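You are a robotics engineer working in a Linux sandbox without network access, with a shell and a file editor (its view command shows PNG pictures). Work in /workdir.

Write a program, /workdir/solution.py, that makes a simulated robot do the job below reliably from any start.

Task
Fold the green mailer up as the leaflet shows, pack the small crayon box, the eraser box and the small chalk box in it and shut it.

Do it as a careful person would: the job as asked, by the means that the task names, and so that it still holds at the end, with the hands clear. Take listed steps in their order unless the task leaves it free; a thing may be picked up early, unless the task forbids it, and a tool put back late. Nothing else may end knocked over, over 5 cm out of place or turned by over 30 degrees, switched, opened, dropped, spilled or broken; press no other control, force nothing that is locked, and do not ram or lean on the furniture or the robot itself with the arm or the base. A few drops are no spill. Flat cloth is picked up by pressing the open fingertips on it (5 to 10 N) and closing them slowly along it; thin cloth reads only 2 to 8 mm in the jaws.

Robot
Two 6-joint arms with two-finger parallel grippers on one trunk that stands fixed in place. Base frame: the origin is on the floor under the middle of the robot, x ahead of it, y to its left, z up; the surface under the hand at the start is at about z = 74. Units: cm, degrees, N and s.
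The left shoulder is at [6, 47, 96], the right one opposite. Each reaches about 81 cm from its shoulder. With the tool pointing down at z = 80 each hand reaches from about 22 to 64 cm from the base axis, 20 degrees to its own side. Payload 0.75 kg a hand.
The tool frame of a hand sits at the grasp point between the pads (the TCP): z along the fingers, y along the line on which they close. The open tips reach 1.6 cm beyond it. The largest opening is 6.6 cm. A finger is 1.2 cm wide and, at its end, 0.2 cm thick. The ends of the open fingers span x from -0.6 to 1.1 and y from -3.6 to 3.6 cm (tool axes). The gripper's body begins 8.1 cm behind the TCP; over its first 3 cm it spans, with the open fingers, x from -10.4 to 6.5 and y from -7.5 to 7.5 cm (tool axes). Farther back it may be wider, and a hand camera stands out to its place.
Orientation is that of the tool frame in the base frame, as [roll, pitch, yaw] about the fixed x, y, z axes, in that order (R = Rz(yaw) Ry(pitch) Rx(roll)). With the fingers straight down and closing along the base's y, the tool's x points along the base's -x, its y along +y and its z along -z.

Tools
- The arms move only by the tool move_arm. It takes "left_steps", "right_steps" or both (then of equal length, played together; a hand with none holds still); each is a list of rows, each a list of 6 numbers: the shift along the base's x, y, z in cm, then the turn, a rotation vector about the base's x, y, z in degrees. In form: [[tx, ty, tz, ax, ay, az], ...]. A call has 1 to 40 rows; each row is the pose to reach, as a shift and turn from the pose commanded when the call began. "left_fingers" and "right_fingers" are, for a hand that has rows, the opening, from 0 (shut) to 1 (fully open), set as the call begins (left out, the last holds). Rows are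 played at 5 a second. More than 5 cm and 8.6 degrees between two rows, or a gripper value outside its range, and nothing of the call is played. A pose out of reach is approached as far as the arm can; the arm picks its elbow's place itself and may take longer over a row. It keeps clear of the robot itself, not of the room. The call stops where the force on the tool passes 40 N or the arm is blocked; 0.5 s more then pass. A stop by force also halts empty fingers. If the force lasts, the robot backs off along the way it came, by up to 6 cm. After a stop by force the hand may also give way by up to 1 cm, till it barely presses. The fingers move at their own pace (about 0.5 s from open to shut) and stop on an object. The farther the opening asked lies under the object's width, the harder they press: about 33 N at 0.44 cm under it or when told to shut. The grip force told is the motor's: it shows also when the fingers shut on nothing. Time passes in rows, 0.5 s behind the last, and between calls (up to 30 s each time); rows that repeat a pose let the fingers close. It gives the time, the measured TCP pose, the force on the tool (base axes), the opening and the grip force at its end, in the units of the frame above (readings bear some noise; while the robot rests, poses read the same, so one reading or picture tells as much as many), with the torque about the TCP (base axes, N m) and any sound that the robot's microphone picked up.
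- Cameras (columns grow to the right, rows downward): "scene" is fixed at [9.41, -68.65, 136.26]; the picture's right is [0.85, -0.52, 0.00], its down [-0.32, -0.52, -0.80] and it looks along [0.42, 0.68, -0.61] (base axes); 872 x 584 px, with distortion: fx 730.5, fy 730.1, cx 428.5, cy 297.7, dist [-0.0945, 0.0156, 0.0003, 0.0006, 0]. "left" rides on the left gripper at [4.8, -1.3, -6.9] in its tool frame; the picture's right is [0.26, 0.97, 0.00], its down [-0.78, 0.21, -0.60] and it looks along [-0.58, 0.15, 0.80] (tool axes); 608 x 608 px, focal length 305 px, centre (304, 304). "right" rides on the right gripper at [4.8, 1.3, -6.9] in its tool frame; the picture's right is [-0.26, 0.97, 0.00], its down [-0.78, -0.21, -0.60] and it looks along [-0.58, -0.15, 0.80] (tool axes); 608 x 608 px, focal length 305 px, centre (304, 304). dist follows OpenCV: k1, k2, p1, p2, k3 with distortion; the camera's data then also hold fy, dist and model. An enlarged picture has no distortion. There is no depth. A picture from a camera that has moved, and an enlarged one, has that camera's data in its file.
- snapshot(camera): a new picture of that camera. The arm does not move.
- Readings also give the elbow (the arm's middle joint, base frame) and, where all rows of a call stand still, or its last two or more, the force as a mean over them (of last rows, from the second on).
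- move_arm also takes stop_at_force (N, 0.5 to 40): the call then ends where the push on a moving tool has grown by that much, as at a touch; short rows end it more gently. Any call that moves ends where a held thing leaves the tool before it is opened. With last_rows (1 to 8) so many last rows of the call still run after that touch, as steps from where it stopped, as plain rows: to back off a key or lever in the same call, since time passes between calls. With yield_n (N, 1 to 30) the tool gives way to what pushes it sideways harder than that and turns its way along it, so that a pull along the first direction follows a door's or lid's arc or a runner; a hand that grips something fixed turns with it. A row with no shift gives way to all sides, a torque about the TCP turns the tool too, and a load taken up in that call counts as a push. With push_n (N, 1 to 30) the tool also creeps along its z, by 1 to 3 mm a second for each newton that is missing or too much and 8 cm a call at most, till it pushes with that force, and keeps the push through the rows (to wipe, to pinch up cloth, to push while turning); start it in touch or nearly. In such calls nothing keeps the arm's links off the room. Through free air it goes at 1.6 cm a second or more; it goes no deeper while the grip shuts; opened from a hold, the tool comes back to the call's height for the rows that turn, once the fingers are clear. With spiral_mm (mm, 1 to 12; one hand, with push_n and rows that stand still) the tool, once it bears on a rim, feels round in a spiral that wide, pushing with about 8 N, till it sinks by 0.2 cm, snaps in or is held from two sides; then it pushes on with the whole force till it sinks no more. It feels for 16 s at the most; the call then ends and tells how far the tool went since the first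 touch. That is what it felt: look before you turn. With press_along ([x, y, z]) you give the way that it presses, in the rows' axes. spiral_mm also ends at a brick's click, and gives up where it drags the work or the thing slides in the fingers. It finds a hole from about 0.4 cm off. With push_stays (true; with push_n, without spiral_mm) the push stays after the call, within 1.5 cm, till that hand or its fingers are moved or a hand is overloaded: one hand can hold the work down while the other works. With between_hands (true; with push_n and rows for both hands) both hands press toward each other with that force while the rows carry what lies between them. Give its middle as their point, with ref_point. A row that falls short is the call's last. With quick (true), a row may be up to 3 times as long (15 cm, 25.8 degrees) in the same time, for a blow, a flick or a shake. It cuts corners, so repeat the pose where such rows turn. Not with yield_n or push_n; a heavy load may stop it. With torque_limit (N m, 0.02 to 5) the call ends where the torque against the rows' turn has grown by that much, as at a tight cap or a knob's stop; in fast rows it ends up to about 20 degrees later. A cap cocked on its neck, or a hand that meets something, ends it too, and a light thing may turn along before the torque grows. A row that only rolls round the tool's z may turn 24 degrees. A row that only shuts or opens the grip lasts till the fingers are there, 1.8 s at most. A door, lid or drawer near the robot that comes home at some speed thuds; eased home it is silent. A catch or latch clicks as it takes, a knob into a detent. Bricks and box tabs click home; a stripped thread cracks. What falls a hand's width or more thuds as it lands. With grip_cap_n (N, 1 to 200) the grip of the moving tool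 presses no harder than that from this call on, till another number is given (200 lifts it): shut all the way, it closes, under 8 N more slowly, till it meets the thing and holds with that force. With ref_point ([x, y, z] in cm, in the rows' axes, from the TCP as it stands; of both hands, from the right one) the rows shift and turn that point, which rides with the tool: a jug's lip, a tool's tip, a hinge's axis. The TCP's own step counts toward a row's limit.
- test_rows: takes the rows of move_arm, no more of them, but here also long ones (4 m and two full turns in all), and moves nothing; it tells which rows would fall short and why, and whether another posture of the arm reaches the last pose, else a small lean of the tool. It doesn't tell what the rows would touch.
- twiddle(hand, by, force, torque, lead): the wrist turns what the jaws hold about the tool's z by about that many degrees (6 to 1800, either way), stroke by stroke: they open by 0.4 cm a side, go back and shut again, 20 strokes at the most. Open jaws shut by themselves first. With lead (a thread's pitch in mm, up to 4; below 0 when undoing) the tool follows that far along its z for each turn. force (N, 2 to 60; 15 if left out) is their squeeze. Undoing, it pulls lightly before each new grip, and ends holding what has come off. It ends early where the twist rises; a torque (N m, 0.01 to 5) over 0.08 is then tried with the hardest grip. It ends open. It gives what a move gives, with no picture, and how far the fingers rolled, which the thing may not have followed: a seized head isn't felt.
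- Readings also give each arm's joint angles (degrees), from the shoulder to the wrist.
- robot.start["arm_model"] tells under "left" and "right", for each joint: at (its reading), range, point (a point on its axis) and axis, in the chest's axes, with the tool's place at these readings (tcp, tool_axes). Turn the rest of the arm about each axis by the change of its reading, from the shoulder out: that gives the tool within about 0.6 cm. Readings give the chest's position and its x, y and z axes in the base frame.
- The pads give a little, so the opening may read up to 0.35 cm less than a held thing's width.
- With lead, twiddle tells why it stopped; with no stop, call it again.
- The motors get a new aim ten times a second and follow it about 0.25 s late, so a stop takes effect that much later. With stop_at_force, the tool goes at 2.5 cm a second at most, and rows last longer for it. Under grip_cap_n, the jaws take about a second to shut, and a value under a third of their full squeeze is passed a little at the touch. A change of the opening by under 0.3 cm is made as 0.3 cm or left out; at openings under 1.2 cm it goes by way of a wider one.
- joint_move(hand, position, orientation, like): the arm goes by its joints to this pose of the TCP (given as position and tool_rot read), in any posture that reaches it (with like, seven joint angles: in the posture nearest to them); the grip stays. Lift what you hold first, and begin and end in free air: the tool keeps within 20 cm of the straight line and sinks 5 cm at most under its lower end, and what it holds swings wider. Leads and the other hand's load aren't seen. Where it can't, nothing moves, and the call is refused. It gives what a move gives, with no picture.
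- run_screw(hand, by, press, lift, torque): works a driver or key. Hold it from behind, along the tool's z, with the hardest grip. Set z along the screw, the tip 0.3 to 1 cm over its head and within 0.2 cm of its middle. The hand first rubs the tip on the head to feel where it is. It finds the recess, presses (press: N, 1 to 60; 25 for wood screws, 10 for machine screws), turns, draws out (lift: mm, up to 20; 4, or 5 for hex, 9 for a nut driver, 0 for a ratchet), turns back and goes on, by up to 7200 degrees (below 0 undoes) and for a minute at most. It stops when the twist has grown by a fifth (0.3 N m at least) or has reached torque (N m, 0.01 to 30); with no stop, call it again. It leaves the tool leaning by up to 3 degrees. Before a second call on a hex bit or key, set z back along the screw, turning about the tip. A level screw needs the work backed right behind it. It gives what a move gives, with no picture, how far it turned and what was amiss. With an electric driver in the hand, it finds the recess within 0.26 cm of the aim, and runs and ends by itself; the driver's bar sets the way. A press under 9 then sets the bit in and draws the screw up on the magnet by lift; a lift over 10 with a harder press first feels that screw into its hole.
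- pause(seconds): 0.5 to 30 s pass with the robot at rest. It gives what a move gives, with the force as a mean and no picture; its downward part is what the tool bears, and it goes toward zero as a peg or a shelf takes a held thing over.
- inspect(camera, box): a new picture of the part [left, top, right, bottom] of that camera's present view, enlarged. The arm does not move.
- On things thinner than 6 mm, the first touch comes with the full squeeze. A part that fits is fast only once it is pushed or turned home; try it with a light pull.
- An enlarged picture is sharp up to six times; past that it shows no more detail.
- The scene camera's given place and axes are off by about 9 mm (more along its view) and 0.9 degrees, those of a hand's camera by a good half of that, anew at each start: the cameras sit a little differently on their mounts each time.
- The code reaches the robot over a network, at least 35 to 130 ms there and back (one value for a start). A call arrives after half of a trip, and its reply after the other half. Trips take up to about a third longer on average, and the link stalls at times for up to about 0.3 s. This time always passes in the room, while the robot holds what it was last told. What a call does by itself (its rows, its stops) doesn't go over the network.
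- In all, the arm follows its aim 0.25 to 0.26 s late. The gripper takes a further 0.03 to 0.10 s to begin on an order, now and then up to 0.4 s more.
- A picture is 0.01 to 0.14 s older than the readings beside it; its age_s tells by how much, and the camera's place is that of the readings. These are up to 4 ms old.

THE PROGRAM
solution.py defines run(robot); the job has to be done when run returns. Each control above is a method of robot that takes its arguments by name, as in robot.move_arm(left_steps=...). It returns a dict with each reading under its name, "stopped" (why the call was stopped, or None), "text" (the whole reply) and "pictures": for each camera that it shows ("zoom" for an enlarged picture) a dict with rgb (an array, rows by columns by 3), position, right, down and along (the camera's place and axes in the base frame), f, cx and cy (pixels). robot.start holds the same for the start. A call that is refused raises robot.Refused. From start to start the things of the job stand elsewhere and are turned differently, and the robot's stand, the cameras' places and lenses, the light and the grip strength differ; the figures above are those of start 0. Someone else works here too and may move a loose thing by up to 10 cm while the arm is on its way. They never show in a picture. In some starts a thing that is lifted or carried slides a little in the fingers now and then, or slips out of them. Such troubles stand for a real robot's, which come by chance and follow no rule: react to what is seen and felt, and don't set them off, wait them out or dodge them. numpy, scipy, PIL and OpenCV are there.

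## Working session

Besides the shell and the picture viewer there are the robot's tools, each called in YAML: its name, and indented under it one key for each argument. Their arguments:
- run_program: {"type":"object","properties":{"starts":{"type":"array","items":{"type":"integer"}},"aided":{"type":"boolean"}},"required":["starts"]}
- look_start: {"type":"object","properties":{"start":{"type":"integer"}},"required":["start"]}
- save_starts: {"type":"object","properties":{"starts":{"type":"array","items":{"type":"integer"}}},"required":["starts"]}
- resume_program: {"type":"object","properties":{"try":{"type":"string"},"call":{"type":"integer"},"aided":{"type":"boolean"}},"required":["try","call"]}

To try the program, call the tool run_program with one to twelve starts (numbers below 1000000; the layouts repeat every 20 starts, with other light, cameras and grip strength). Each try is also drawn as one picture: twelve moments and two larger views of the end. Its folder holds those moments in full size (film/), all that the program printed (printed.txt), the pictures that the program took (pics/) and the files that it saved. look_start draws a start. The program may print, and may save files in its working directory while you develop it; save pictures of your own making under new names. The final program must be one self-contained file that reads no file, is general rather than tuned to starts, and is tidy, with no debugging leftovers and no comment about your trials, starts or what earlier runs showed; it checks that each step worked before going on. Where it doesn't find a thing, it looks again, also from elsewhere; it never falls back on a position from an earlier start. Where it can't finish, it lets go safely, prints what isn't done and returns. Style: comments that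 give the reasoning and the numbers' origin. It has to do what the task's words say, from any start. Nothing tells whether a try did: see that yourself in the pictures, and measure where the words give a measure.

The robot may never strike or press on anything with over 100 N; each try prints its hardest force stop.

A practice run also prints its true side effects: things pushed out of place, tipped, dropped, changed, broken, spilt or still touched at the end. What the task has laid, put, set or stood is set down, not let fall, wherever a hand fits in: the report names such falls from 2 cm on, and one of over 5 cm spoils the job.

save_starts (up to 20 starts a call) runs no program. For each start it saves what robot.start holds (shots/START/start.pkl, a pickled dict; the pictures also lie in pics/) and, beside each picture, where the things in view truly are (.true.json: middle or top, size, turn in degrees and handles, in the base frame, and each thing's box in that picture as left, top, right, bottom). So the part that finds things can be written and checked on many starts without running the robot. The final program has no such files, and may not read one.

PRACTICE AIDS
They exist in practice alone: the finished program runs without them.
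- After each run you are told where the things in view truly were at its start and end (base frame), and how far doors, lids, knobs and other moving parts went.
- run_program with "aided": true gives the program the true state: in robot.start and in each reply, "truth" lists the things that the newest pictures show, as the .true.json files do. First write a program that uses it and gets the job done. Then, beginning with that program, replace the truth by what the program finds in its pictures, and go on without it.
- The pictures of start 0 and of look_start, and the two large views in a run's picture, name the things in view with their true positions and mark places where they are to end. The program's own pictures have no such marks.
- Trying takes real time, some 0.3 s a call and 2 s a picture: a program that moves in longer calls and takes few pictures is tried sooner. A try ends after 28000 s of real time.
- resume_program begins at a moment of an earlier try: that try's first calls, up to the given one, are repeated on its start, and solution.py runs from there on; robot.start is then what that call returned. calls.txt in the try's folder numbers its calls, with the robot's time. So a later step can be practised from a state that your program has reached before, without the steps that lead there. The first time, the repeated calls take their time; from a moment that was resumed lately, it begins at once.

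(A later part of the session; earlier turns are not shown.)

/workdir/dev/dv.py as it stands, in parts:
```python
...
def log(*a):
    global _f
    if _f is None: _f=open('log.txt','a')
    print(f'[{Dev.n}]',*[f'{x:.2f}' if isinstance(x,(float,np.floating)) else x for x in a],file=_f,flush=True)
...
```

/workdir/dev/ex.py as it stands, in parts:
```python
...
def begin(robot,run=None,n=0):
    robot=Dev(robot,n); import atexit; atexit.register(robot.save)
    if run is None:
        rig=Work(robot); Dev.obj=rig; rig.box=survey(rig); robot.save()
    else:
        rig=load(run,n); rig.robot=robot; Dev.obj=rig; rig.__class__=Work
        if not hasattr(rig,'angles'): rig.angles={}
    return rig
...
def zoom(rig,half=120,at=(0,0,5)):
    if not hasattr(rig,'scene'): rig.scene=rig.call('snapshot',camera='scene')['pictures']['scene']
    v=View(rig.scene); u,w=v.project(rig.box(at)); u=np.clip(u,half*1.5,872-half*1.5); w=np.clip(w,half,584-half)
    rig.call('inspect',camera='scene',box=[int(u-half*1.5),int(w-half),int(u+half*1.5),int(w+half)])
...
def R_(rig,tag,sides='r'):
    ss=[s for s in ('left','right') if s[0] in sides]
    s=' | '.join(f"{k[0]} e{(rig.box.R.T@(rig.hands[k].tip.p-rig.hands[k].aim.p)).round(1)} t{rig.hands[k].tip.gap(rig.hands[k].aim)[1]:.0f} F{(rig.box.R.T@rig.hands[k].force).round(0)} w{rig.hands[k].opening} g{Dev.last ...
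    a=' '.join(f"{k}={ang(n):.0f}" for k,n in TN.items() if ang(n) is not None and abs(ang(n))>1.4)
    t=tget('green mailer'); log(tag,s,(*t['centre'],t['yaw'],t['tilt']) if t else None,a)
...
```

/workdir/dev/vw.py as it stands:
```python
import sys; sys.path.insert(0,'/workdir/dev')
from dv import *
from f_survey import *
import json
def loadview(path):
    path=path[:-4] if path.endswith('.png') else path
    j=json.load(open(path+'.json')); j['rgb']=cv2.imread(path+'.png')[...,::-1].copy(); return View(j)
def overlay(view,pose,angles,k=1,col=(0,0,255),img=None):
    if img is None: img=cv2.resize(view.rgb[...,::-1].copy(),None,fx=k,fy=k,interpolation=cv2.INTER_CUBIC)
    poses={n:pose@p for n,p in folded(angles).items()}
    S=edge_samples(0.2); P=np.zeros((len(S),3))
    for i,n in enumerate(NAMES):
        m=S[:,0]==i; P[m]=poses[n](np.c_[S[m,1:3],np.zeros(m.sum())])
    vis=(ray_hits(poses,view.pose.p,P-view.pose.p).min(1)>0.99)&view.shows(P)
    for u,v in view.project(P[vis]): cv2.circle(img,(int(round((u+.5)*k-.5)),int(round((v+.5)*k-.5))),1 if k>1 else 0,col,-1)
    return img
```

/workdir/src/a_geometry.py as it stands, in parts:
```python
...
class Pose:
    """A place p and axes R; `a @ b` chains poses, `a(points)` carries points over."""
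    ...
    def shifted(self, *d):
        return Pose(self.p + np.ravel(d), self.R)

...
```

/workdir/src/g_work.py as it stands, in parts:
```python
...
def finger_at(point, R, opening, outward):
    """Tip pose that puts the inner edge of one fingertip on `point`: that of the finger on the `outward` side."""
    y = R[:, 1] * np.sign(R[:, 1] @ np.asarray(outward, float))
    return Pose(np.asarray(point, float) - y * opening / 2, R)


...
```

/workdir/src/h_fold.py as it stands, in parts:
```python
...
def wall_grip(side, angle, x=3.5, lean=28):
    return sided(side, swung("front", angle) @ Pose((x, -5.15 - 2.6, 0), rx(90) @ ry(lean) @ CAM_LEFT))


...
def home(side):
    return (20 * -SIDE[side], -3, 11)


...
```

```bash
cd /workdir; cat dev/ex.py dev/shape.py dev/lg dev/py dev/mont.py; ls dev runs | head -100
```

```text
from dv import *
import importlib
for _f in sorted(glob.glob('/workdir/src/[g-z]_*.py')): globals().update({k:v for k,v in vars(importlib.import_module(os.path.basename(_f)[:-3])).items() if not k.startswith('__')})
def begin(robot,run=None,n=0):
    robot=Dev(robot,n); import atexit; atexit.register(robot.save)
    if run is None:
        rig=Work(robot); Dev.obj=rig; rig.box=survey(rig); robot.save()
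    else:
        rig=load(run,n); rig.robot=robot; Dev.obj=rig; rig.__class__=Work
        if not hasattr(rig,'angles'): rig.angles={}
    return rig
def truebox():
    t=tget('green mailer'); return (t['centre'],t['yaw'],t['tilt']) if t else None
def short(n): return n.replace('green mailer ','').replace('left ','L').replace('right ','R').replace(' wall','').replace(' ','_')
def rep(rig,tag,sides=('left','right')):
    s=' | '.join(f"{k[0]} {rig.box.inv()(rig.hands[k].tip.p)} e{rig.box.R.T@(rig.hands[k].tip.p-rig.hands[k].aim.p)} F{(rig.box.R.T@rig.hands[k].force).round(0)} w{rig.hands[k].opening}" for k in sides)
    a=' '.join(f"{short(t['name'])}={t['now']:.0f}" for t in Dev.truth or [] if 'now' in t and abs(t['now'])>0.7)
    log(tag,s,truebox(),a)
def zoom(rig,half=120,at=(0,0,5)):
    if not hasattr(rig,'scene'): rig.scene=rig.call('snapshot',camera='scene')['pictures']['scene']
    v=View(rig.scene); u,w=v.project(rig.box(at)); u=np.clip(u,half*1.5,872-half*1.5); w=np.clip(w,half,584-half)
    rig.call('inspect',camera='scene',box=[int(u-half*1.5),int(w-half),int(u+half*1.5),int(w+half)])
def ang(name):
    t=tget('green mailer '+name); return t['now'] if t else None
TN={'front':'front wall','back':'back wall','lid':'lid','tuck':'tuck flap'}
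for _e,_s in (('L','left'),('R','right')): TN.update({'earF'+_e:_s+' front ear','earB'+_e:_s+' back ear','outer'+_e:_s+' outer wall','top'+_e:_s+' wall top','inner'+_e:_s+' inner wall','wing'+_e:_s+' lid wing'})
def tangs(rig):
    for k,n in TN.items():
        a=ang(n)
        if a is not None: rig.angles[k]=a
def sync(rig,off=(0.3,-0.35)):
    tangs(rig); t=tget('green mailer')
    if t: rig.box=on_table(t['centre'][0]+off[0],t['centre'][1]+off[1],t['yaw'])
def R_(rig,tag,sides='r'):
    ss=[s for s in ('left','right') if s[0] in sides]
    s=' | '.join(f"{k[0]} e{(rig.box.R.T@(rig.hands[k].tip.p-rig.hands[k].aim.p)).round(1)} t{rig.hands[k].tip.gap(rig.hands[k].aim)[1]:.0f} F{(rig.box.R.T@rig.hands[k].force).round(0)} w{rig.hands[k].opening} g{Dev.last[k+'_gripper_force']:.0f}" for k in ss)
    a=' '.join(f"{k}={ang(n):.0f}" for k,n in TN.items() if ang(n) is not None and abs(ang(n))>1.4)
    t=tget('green mailer'); log(tag,s,(*t['centre'],t['yaw'],t['tilt']) if t else None,a)
builtins.R_=R_; builtins.zoom=zoom
"""dev: box model of the gripper (tip frame), clearances and drawings"""
from vw import *
from scipy.spatial import cKDTree
def hexa(x0,y0,z0,x1,y1,z1):
    return np.array([(x,y,z0) for x,y in ((x0[0],y0[0]),(x0[1],y0[0]),(x0[1],y0[1]),(x0[0],y0[1]))]+[(x,y,z1) for x,y in ((x1[0],y1[0]),(x1[1],y1[0]),(x1[1],y1[1]),(x1[0],y1[1]))],float)
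def box(x,y,z): return hexa(x,y,z[0],x,y,z[1])
def parts(w,side='right'):
    P={}; c=1.3 if side=='right' else -1.3
    for s in (-1,1):
        P[f'f{s:+d}']=hexa((-.5,.5),(s*w/2,s*(w/2+.15)),0,(-3.2,2.2),(s*(w/2+.75),s*(w/2+3.1)),-7)
        P[f'c{s:+d}']=box((-2.6,2.0),(s*(w/2+.75),s*(w/2+3.3)),(-7,-9.3))
    P['rail']=box((-2.8,2.0),(-7.5,7.5),(-9.3,-11.8))
    P['cam']=box((2,6.1),(c-1.1,c+1.1),(-9.6,-11.7))
    P['motor']=box((-4,1.5),(-2.5,2.5),(-11.8,-15.5))
    P['d405']=np.array([(x,y,z) for y in (-2.2,2.2) for x,z in ((-7.2,-15.9),(-11.9,-13.9),(-11,-11.6),(-4,-13.8))])
    P['wrist']=box((-3.5,2),(-3,3),(-15.5,-23))
    return P
ED=[(0,1),(1,2),(2,3),(3,0),(4,5),(5,6),(6,7),(7,4),(0,4),(1,5),(2,6),(3,7)]
FA=[(0,1,2,3),(4,5,6,7),(0,1,5,4),(1,2,6,5),(2,3,7,6),(3,0,4,7)]
_c={}
def cloud(w,side):
    k=(round(w,1),side)
    if k not in _c:
        out={}
        for n,V in parts(w,side).items():
            pts=[]
            for a,b,c,d in FA:
                nu=int(max(np.linalg.norm(V[b]-V[a]),np.linalg.norm(V[c]-V[d]))/0.35)+2; nv=int(max(np.linalg.norm(V[d]-V[a]),np.linalg.norm(V[c]-V[b]))/0.35)+2
                u,v=[g.ravel()[:,None] for g in np.meshgrid(np.linspace(0,1,nu),np.linspace(0,1,nv))]
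                pts.append((1-v)*((1-u)*V[a]+u*V[b])+v*((1-u)*V[d]+u*V[c]))
            out[n]=np.vstack(pts)
        _c[k]=out
    return _c[k]
def pdist(name,pose,P):
    q=pose.inv()(P); o=PANELS[name]['outline']; d=np.full(len(q),1e3)
    for a,b in zip(o,np.roll(o,-1,0)):
        t=np.clip((q[:,:2]-a)@(b-a)/((b-a)@(b-a)),0,1); d=np.minimum(d,np.linalg.norm(q[:,:2]-a-t[:,None]*(b-a),axis=1))
    d[within(o,q[:,:2])]=0
    return np.hypot(d,q[:,2])-CARD/2
def clear(hands,angles,B=None,under=1.0,skip_tip=1.2):
    """hands: {side:(pose in mailer frame, opening)} -> text of near pairs"""
    poses=folded(angles); out=[]; C={}
    for side,(T,w) in hands.items():
        C[side]={n:T(p[p[:,2]<-skip_tip]) for n,p in cloud(w,side).items()}
        for n,P in C[side].items():
            for name in NAMES:
                if np.abs(poses[name].R[2,2]-1)<1e-3 and abs(poses[name].p[2])<1e-3: continue
                q=poses[name].inv()(P); o=PANELS[name]['outline']
                m=(np.abs(q[:,2])<under+.2)&np.all(q[:,:2]>o.min(0)-under,1)&np.all(q[:,:2]<o.max(0)+under,1)
                if m.any():
                    d=pdist(name,poses[name],P[m]).min()
                    if d<under: out.append(f'{side[0]}.{n}-{name}:{d:.1f}')
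            if n[0]!='f' and P[:,2].min()<under+0.5: out.append(f'{side[0]}.{n}-table:{P[:,2].min():.1f}')
            if B is not None:
                W=B(P); d=np.hypot(np.maximum(W[:,0]-17,0),np.maximum(W[:,2]-83,0)).min()
                if d<under: out.append(f'{side[0]}.{n}-platform:{d:.1f}')
        if B is not None:
            tool=B@T@NOMINAL_TIP.inv(); q=inverse(side,tool); wd=wrist_distance(side,tool)
            if not (wd<58 and q[1]<65 and 18<q[4]<118 and max(abs(q[3]),abs(q[5]))<160): out.append(f'{side[0]} REACH d{wd:.0f} q{q[1:].round()}')
    if len(C)==2:
        a,b=(np.vstack(list(C[s].values()))[::3] for s in ('left','right'))
        d=cKDTree(a).query(b)[0].min()
        if d<4: out.append(f'hands:{d:.1f}')
    return ' '.join(out)
def draw(hands,angles,eye=(30,-50,30),k=11,size=420,at=(0,0,7)):
    z=unit(-vec(*eye)); x=unit(np.cross(z,(0,0,1)) if abs(z[2])<0.99 else vec(1,0,0)); y=np.cross(z,x); M=np.array([x,y,z])
    pts=[];col=[]
    for n,p in folded(angles).items():
        o=PANELS[n]['outline']; g=np.stack(np.meshgrid(np.arange(o[:,0].min(),o[:,0].max(),.08),np.arange(o[:,1].min(),o[:,1].max(),.08)),-1).reshape(-1,2); g=g[within(o,g)]
        sh=0.55+0.45*abs(p.R[:,2]@unit((.3,-.5,.8))); pts.append(p(np.c_[g,np.zeros(len(g))])); col.append(np.tile(vec(90,200,90)*sh,(len(g),1)))
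        e=np.vstack([a+(b-a)*np.linspace(0,1,150)[:,None] for a,b in zip(o,np.roll(o,-1,0))]); pts.append(p(np.c_[e,np.zeros(len(e))])-0.15*z); col.append(np.zeros((len(e),3)))
    for side,(T,w) in hands.items():
        for n,P in cloud(w,side).items():
            pts.append(T(P)); col.append(np.tile((255,150,80) if side=='left' else (80,120,255),(len(P),1)))
        for n,V in parts(w,side).items():
            e=np.vstack([V[a]+(V[b]-V[a])*np.linspace(0,1,120)[:,None] for a,b in ED]); pts.append(T(e)); col.append(np.tile((120,50,0) if side=='left' else (0,0,140),(len(e),1)))
    P=(np.vstack(pts)-at)@M.T; col=np.vstack(col); o=np.argsort(-P[:,2]); uv=(P[o,:2]*k+size/2).astype(int); ok=np.all((uv>=0)&(uv<size),1)
    im=np.full((size,size,3),255,np.uint8); im[uv[ok,1],uv[ok,0]]=col[o][ok]; return im
#!/bin/bash
cd /workdir/runs; d=$(ls -d [0-9]* | tail -1); echo $d; sed 's/  */ /g; s/\[ /[/g; s/ \]/]/g' $d/log.txt | cut -c1-${1:-230}
#!/bin/bash
cd /tmp; PYTHONPATH=$PYTHONPATH:/workdir/dev python3 "$@"
import sys,cv2,numpy as np,glob
def mont(files,out,cols=3,w=600):
    ims=[]
    for f in files:
        i=cv2.imread(f) if isinstance(f,str) else f
        i=cv2.resize(i,(w,int(w*i.shape[0]/i.shape[1])),interpolation=cv2.INTER_AREA)
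        if isinstance(f,str): cv2.putText(i,f.split('/')[-1][:-4],(4,16),0,0.55,(0,255,255),2)
        ims.append(i)
    rows=[]
    for k in range(0,len(ims),cols):
        r=ims[k:k+cols]; h=max(i.shape[0] for i in r)
        r=[cv2.copyMakeBorder(i,0,h-i.shape[0],0,0,0) for i in r]+[np.zeros((h,w,3),np.uint8)]*(cols-len(r))
        rows.append(np.hstack(r))
    cv2.imwrite(out,np.vstack(rows))
if __name__=='__main__':
    cols,w=int(sys.argv[1]),int(sys.argv[2]); mont(sys.argv[3:],'/workdir/pics/m.png',cols,w)
dev:
__pycache__
cal1.py
cal2.py
cal_005_start17.pkl
cal_005_start2.pkl
col.py
dv.py
ex.py
fing.py
fing2.py
fit.py
kin.py
lag.py
lay.py
lg
lib0.py
model.py
mont.py
py
rect.py
rect2.py
shape.py
t_find.py
top.py
top2.py
vw.py

runs:
002_start0
003_start0
004_start4
005_start17
005_start2
006_start17
007_start2
008_start2
009_start2
010_start2
011_start2
012_start2
013_start2
014_start2
015_start2
016_start2
017_start2
018_start2
019_start2
020_start2
021_start2
022_start2
023_start2
024_start2
025_start2
026_start2
027_start2
028_start2
029_start2
030_start2
031_start2
032_start2
033_start2
034_start2
035_start2
036_start2
037_start2
038_start2
```

```bash
cd /workdir; cat dev/dv.py dev/vw.py; ls runs/036_start2 runs/037_start2 | head -60; sed 's/  */ /g; s/\[ /[/g; s/ \]/]/g' runs/037_start2/log.txt | cut -c1-220; ls start0 start0/pics
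```

```text
"""dev harness: logging, state pickles for resume"""
import sys, pickle, os, builtins, time, glob
import numpy as np
sys.path.insert(0,'/workdir/src')
np.set_printoptions(precision=2,suppress=True,linewidth=220)
_f=None
def log(*a):
    global _f
    if _f is None: _f=open('log.txt','a')
    print(f'[{Dev.n}]',*[f'{x:.2f}' if isinstance(x,(float,np.floating)) else x for x in a],file=_f,flush=True)
builtins.log=log
class Dev:
    n=0; obj=None; truth=None; last=None
    def __init__(s,robot,n=0):
        s._r=robot; s.start=robot.start; s.Refused=robot.Refused; Dev.n=n; Dev.obj=None
        global _f; _f=None
        os.makedirs('st',exist_ok=True); Dev.truth=robot.start.get('truth'); Dev.last=robot.start
    def save(s):
        if Dev.obj is not None: pickle.dump(Dev.obj,open(f'st/{Dev.n}.pkl','wb'))
    def __reduce__(s): return (type(None),())
    def __getattr__(s,name):
        f=getattr(s._r,name)
        def g(**kw):
            if not os.path.exists(f'st/{Dev.n}.pkl'): s.save()
            r=f(**kw); Dev.n+=1
            if 'truth' in r: Dev.truth=r['truth']
            if 'left_position' in r: Dev.last=r
            if r.get('stopped'): log('STOPPED',r['stopped'])
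            for l in r.get('text','').split('\n'):
                if 'out of reach' in l or 'sound' in l or 'heard' in l: log('NOTE',l[:220])
            with open('texts.txt','a') as t: t.write(f'--- {Dev.n} {name} { {k:v for k,v in kw.items() if "steps" not in k} }\n{r.get("text")}\n')
            return r
        return g
def load(run,n):
    d=glob.glob(f'/workdir/runs/{run}*')[0]
    return pickle.load(open(f'{d}/st/{n}.pkl','rb'))
def tangles():
    return ' '.join(f"{t['name'].replace('green mailer ','').replace('left','L').replace('right','R')}={t['now']}" for t in Dev.truth or [] if 'now' in t)
def tget(name):
    for t in Dev.truth or []:
        if t['name']==name: return t
import sys; sys.path.insert(0,'/workdir/dev')
from dv import *
from f_survey import *
import json
def loadview(path):
    path=path[:-4] if path.endswith('.png') else path
    j=json.load(open(path+'.json')); j['rgb']=cv2.imread(path+'.png')[...,::-1].copy(); return View(j)
def overlay(view,pose,angles,k=1,col=(0,0,255),img=None):
    if img is None: img=cv2.resize(view.rgb[...,::-1].copy(),None,fx=k,fy=k,interpolation=cv2.INTER_CUBIC)
    poses={n:pose@p for n,p in folded(angles).items()}
    S=edge_samples(0.2); P=np.zeros((len(S),3))
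    for i,n in enumerate(NAMES):
        m=S[:,0]==i; P[m]=poses[n](np.c_[S[m,1:3],np.zeros(m.sum())])
    vis=(ray_hits(poses,view.pose.p,P-view.pose.p).min(1)>0.99)&view.shows(P)
    for u,v in view.project(P[vis]): cv2.circle(img,(int(round((u+.5)*k-.5)),int(round((v+.5)*k-.5))),1 if k>1 else 0,col,-1)
    return img
runs/036_start2:
calls.txt
film
film.png
log.txt
pics
printed.txt
solution.py
st
texts.txt

runs/037_start2:
calls.txt
film
film.png
log.txt
pics
printed.txt
solution.py
st
texts.txt
[195] pre l e[0.5 0.1 1.2] t2 F[-8. -3. 12.] w0.18 g33 | r e[0. 0. 0.] t0 F[-0. 1. 2.] w6.59 g0 (36.3, -14.0, 74.2, -87.0, 0) front=84 back=74 earFL=78 earBL=74 earFR=78 earBR=77 outerR=21 topR=2 innerR=54
[196] 15,5.6 r e[0.1 0.1 -0.1] t0 F[3. -3. 2.] w6.59 g0 (36.3, -14.0, 74.2, -87.0, 0) front=84 back=74 earFL=78 earBL=74 earFR=78 earBR=77 outerR=31 topR=6 innerR=74
[197] 13,7.2 r e[0. 0.1 0.1] t0 F[2. -0. -2.] w6.59 g0 (36.3, -14.0, 74.2, -87.0, 0) front=84 back=74 earFL=78 earBL=74 earFR=81 earBR=77 outerR=49 topR=5 innerR=62
[198] 10.5,8 r e[0.2 0. -0.1] t1 F[3. -3. 1.] w6.59 g0 (36.3, -14.0, 74.1, -87.0, 0) front=84 back=73 earFL=78 earBL=74 earFR=85 earBR=80 outerR=65 topR=6 innerR=64
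[200] 8.3,7.9 r e[0.2 -0. -0.] t0 F[4. -2. 2.] w6.59 g0 (36.3, -14.0, 74.1, -87.0, 0) front=84 back=73 earFL=78 earBL=74 earFR=88 earBR=86 outerR=79 topR=6 innerR=64
[201] 6.6,7.2 r e[0.1 0. -0.] t0 F[4. -2. 1.] w6.59 g0 (36.3, -14.1, 74.1, -87.0, 0) front=84 back=73 earFL=78 earBL=74 earFR=90 earBR=90 outerR=90 topR=7 innerR=69
[203] 5.8,6.3 r e[0.2 0.1 0.1] t0 F[3. -3. 3.] w6.59 g0 (36.3, -14.1, 74.1, -87.0, 0) front=84 back=73 earFL=78 earBL=74 earFR=90 earBR=90 outerR=90 topR=10 innerR=81
[204] 5.8,5.2 r e[-0.1 0.1 0.1] t0 F[-1. 2. 3.] w6.61 g0 (36.3, -14.1, 74.1, -87.0, 0) front=84 back=73 earFL=78 earBL=74 earFR=90 earBR=90 outerR=90 topR=11 innerR=95
[205] 3.9 r e[0.1 0. 0.1] t1 F[5. -3. 4.] w3.94 g2 (36.3, -14.1, 74.1, -87.0, 0) front=84 back=73 earFL=78 earBL=74 earFR=95 earBR=92 outerR=91 topR=9 innerR=100
[207] down l e[0.5 0.1 1.2] t2 F[-7. -2. 12.] w0.18 g33 | r e[0. 0.2 0.1] t0 F[-0. 1. 4.] w3.92 g1 (36.3, -14.1, 74.1, -87.0, 0) front=84 back=73 earFL=78 earBL=74 earFR=90 earBR=90 outerR=90 topR=9 innerR=126
[208] 2.4 r e[0.1 0.2 0.2] t0 F[-2. 2. 2.] w2.54 g6 (36.3, -14.1, 74.1, -87.0, 0) front=84 back=73 earFL=78 earBL=74 earFR=90 earBR=90 outerR=90 topR=26 innerR=125
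[209] shut l e[0.6 0.1 1.2] t2 F[-6. -2. 11.] w0.18 g33 | r e[0.1 0.2 0.2] t0 F[-1. 2. 2.] w1.49 g27 (36.3, -14.1, 74.1, -87.0, 0) front=84 back=73 earFL=78 earBL=74 earFR=90 earBR=90 outerR=90 topR=42 innerR=124
[211] held r e[0.2 0.2 0.2] t0 F[-0. 3. 2.] w1.4 g24 (36.3, -14.1, 74.1, -87.0, 0) front=84 back=74 earFL=78 earBL=74 earFR=90 earBR=90 outerR=90 topR=44 innerR=124
[212] open r e[-0.1 0.1 0.4] t1 F[-1. 1. 1.] w2.29 g3 (36.3, -14.1, 74.1, -87.0, 0) front=84 back=74 earFL=78 earBL=74 earFR=90 earBR=90 outerR=90 topR=34 innerR=121
[213] STOPPED stopped in row 4 (right hand): the held thing left the tool; the commanded pose is now the measured one
[214] out r e[0. 0. 0.] t0 F[-1. 2. 1.] w2.2 g0 (36.3, -14.2, 74.1, -88.0, 0) front=84 back=73 earFL=78 earBL=74 earFR=81 earBR=77 outerR=51 topR=22 innerR=72
start0:
pics

start0/pics:
000_left.json
000_left.png
000_right.json
000_right.png
000_scene.json
000_scene.png
```

View /workdir/start0/pics/000_scene.png

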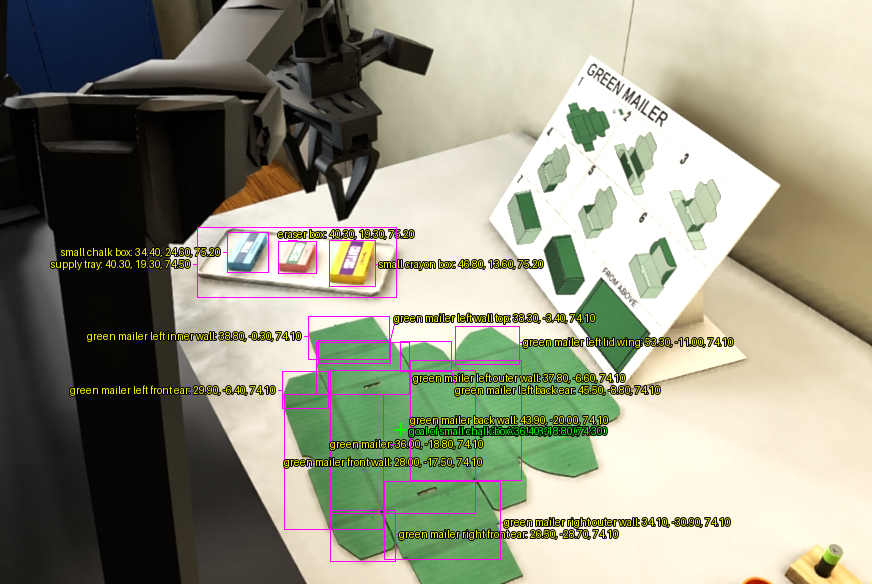

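```bash
cd /workdir; cat >> dev/ex.py <<'E'
def G(rig,tag,paths,fingers=None,sides=None,**kw):
    ok=rig.go(paths,fingers,**kw)
    if tag: R_(rig,tag,sides or ''.join(s[0] for s in paths))
    if not ok: raise SystemExit('stopped at '+str(tag))
E
cat > solution.py <<'E'
import sys; sys.path.insert(0,'/workdir/dev')
from ex import *
def run(robot):
    rig=begin(robot,'036',179)
    F=lambda x,z,w=5.0,lean=45: finger_at((x,-1.5,z),ry(lean)@CAM_FRONT,w,(1,0,0))
    grip=wall_grip('left',84)
    tilt=lambda a: Pose((-9.3,0,0),ry(-a))@Pose((9.3,0,0))@grip
    try:
        G(rig,'pre',{'right':rig.via('right',home('right'),F(25,2.2))},{'right':5.0},free=True)
        G(rig,'tilt',{'left':tilt(8)},step=1); zoom(rig,90,(12,1,4)); R_(rig,'tilt','l')
        G(rig,'in',{'right':F(19.6,2.4)},step=1.5)
        arc=lambda a: F(9.3+10.3*cos(a),10.3*sin(a))
        G(rig,'level',{'right':arc(20),'left':grip.shifted(0,0,-1.2)},step=1); zoom(rig,90,(12,1,4))
        G(rig,'55',{'right':[arc(a) for a in (35,55)]},step=2)
        G(rig,'90',{'right':[arc(a) for a in (70,88)]},step=2); zoom(rig,90,(9,1,6))
        arc2=lambda a,r: F(9.3-r*sin(a),5.84+r*cos(a))
        G(rig,'t30',{'right':[arc2(a,4.46) for a in (15,30)]},step=1.5)
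        G(rig,'t55',{'right':[arc2(a,4.5) for a in (45,55)]},step=1.5); zoom(rig,90,(9,1,6))
        G(rig,'t78',{'right':[arc2(a,4.6) for a in (67,78)]},step=1.5,rest=10); zoom(rig,90,(9,1,6))
    except SystemExit as e: log(e)
E
```

```text
(no output)
```

resume_program:
  try: "036_start2"
  call: 179
  aided: true

```text
start 2: the program ran to its end; ended at 541 s after 14 calls; force stops 0; side effects: kit mailer front is still touched; kit mailer right inner is still touched; picture: runs/039_start2/film.png
truly, at the start (base frame, cm): green mailer middle [34.3, -12.4, 74.1], turned -92.0 degrees; small crayon box middle [48.3, 23.2, 75.2], turned -99.0 degrees; green mailer inside top [34.7, -12.4, 74.3], turned -92.0 degrees; eraser box middle [39.9, 25.0, 75.2], turned -99.0 degrees; small chalk box middle [32.1, 26.8, 75.2], turned -99.0 degrees; green mailer left front ear middle [26.8, -0.9, 74.1], turned to -0.0 degrees (shut 90.0, open 0.0); green mailer front wall middle [26.3, -12.2, 74.1], turned to 0.0 degrees (shut 90.0, open 0.0); green mailer left outer wall middle [34.7, -0.1, 74.1], turned to -0.0 degrees (shut 90.0, open 0.0); green mailer left wall top middle [34.8, 3.1, 74.1], turned to -0.0 degrees (shut 90.0, open 0.0); green mailer left inner wall middle [34.9, 6.2, 74.1], turned to -0.0 degrees (shut 90.0, open 0.0); green mailer left back ear middle [42.6, -1.4, 74.1], turned to 0.0 degrees (shut 90.0, open 0.0); green mailer back wall middle [42.4, -12.6, 74.1], turned to -0.0 degrees (shut 90.0, open 0.0); green mailer right front ear middle [26.1, -23.4, 74.1], turned to -0.0 degrees (shut 90.0, open 0.0); green mailer right outer wall middle [34.0, -24.6, 74.1], turned to -0.0 degrees (shut 90.0, open 0.0);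 supply tray middle [39.9, 25.0, 74.5], turned -102.0 degrees; green mailer right wall top middle [33.9, -27.9, 74.1], turned to -0.0 degrees (shut 90.0, open 0.0)
truly, at the end (base frame, cm): green mailer middle [36.6, -14.2, 74.1], turned -87.0 degrees; small crayon box middle [48.3, 23.2, 75.2], turned -99.0 degrees; green mailer inside top [37.0, -14.2, 74.3], turned -87.0 degrees; eraser box middle [39.9, 25.0, 75.2], turned -99.0 degrees; small chalk box middle [32.1, 26.8, 75.2], turned -99.0 degrees; green mailer right inner wall middle [36.9, -20.1, 80.6], turned to 19.8 degrees (shut 90.0, open 0.0); green mailer front wall middle [31.2, -14.5, 77.0], turned to 83.8 degrees (shut 90.0, open 0.0); green mailer left front ear middle [32.9, -4.9, 77.1], turned to 78.4 degrees (shut 90.0, open 0.0); green mailer right wall top middle [37.0, -23.2, 80.1], turned to 62.4 degrees (shut 90.0, open 0.0); green mailer right outer wall middle [37.0, -23.5, 77.1], turned to 90.5 degrees (shut 90.0, open 0.0); green mailer right back ear middle [40.8, -22.7, 77.4], turned to 97.5 degrees (shut 90.0, open 0.0); green mailer left outer wall middle [36.1, -2.0, 74.2], turned to 0.7 degrees (shut 90.0, open 0.0); green mailer lid middle [44.9, -13.8, 84.5], turned to -0.2 degrees (shut 90.0, open 0.0); green mailer left back ear middle [40.1, -4.4, 77.4], turned to 73.6 degrees (shut 90.0, open 0.0); green mailer back wall middle [42.6, -13.9, 76.9], turned to 73.1 degrees (shut 90.0, open 0.0); green mailer right lid wing middle [45.4, -24.1, 84.5], turned to 0.4 degrees (shut 90.0, open 0.0)
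truly, parts that move: green mailer left front ear turns from 90 (shut) to 0 (open) degrees: -0 at the start, -4.7 to 137.6 on the way, 78.4 at the end; green mailer front wall turns from 90 (shut) to 0 (open) degrees: 0 at the start, 0 to 87.6 on the way, 83.8 at the end; green mailer left outer wall turns from 90 (shut) to 0 (open) degrees: -0 at the start, -0 to 6.4 on the way, 0.7 at the end; green mailer left wall top turns from 90 (shut) to 0 (open) degrees: -0 at the start, -0 to 0.8 on the way, 0.8 at the end; green mailer left inner wall turns from 90 (shut) to 0 (open) degrees: -0 at the start, -0 to 0.1 on the way, 0.1 at the end; green mailer left back ear turns from 90 (shut) to 0 (open) degrees: 0 at the start, -1.2 to 129.3 on the way, 73.6 at the end; green mailer back wall turns from 90 (shut) to 0 (open) degrees: -0 at the start, -0 to 79.2 on the way, 73.1 at the end; green mailer right front ear turns from 90 (shut) to 0 (open) degrees: -0 at the start, -4.7 to 135.7 on the way, 90.8 at the end
```

```bash
cd /workdir; dev/lg 250; d=$(ls -d runs/[0-9]*|tail -1); python3 dev/mont.py 3 480 $d/pics/*zoom.png
```

```text
039_start2
[180] pre r e[0. 0. 0.] t0 F[-0. -2. 2.] w5.0 g0 (36.1, -13.6, 74.2, -87.0, 1) front=83 back=74 earFL=78 earBL=74 earFR=78
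[181] tilt l e[-0. -0. -0.] t0 F[6. 3. -2.] w0.18 g32 (36.1, -13.5, 75.4, -88.0, 7) front=84 back=74 earFL=78 earBL=74 outerL=6 earFR=78
[182] tilt l e[-0. -0. -0.] t0 F[6. 3. -2.] w0.18 g32 (36.1, -13.5, 75.4, -88.0, 7) front=84 back=74 earFL=78 earBL=74 outerL=6 earFR=78
[183] in r e[-0. -0. -0.1] t0 F[0. 4. -2.] w5.0 g0 (36.1, -13.4, 75.4, -88.0, 7) front=84 back=74 earFL=78 earBL=74 outerL=6 earFR=78 earBR=77
[184] level l e[0.6 0.4 1.2] t2 F[-8. -3. 8.] w0.18 g33 | r e[0.1 -0.2 -0.2] t1 F[0. 0. -2.] w5.02 g0 (36.6, -14.2, 74.2, -88.0, 0) front=84 back=74 earFL=78 earBL=74 earFR=78 earBR=77 outerR=15 topR=10 innerR=9
[186] 55 r e[0.1 -0.1 -0.3] t0 F[1. 0. -3.] w5.02 g1 (36.6, -14.2, 74.2, -87.0, 0) front=84 back=74 earFL=78 earBL=74 earFR=82 earBR=77 outerR=52 topR=8 innerR=6
[187] 90 r e[0.1 -0.1 -0.2] t0 F[2. -2. -0.] w5.0 g1 (36.6, -14.2, 74.1, -87.0, 0) front=84 back=73 earFL=78 earBL=74 earFR=89 earBR=88 outerR=85 topR=7 innerR=6
[189] t30 r e[0.3 -0. -0.3] t1 F[4. -4. 1.] w5.02 g0 (36.6, -14.2, 74.1, -87.0, 0) front=84 earFL=78 earBL=74 earFR=91 earBR=91 outerR=90 topR=22 innerR=13
[190] t55 r e[0.3 0. -0.] t1 F[3. -3. 3.] w5.02 g0 (36.6, -14.2, 74.1, -87.0, 0) front=84 earFL=78 earBL=74 earFR=93 earBR=94 outerR=91 topR=46 innerR=12
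[192] t78 r e[0.1 0.1 0.] t1 F[3. -3. 3.] w5.0 g0 (36.6, -14.2, 74.1, -87.0, 0) front=84 back=73 earFL=78 earBL=74 earFR=91 earBR=98 outerR=90 topR=62 innerR=20
```

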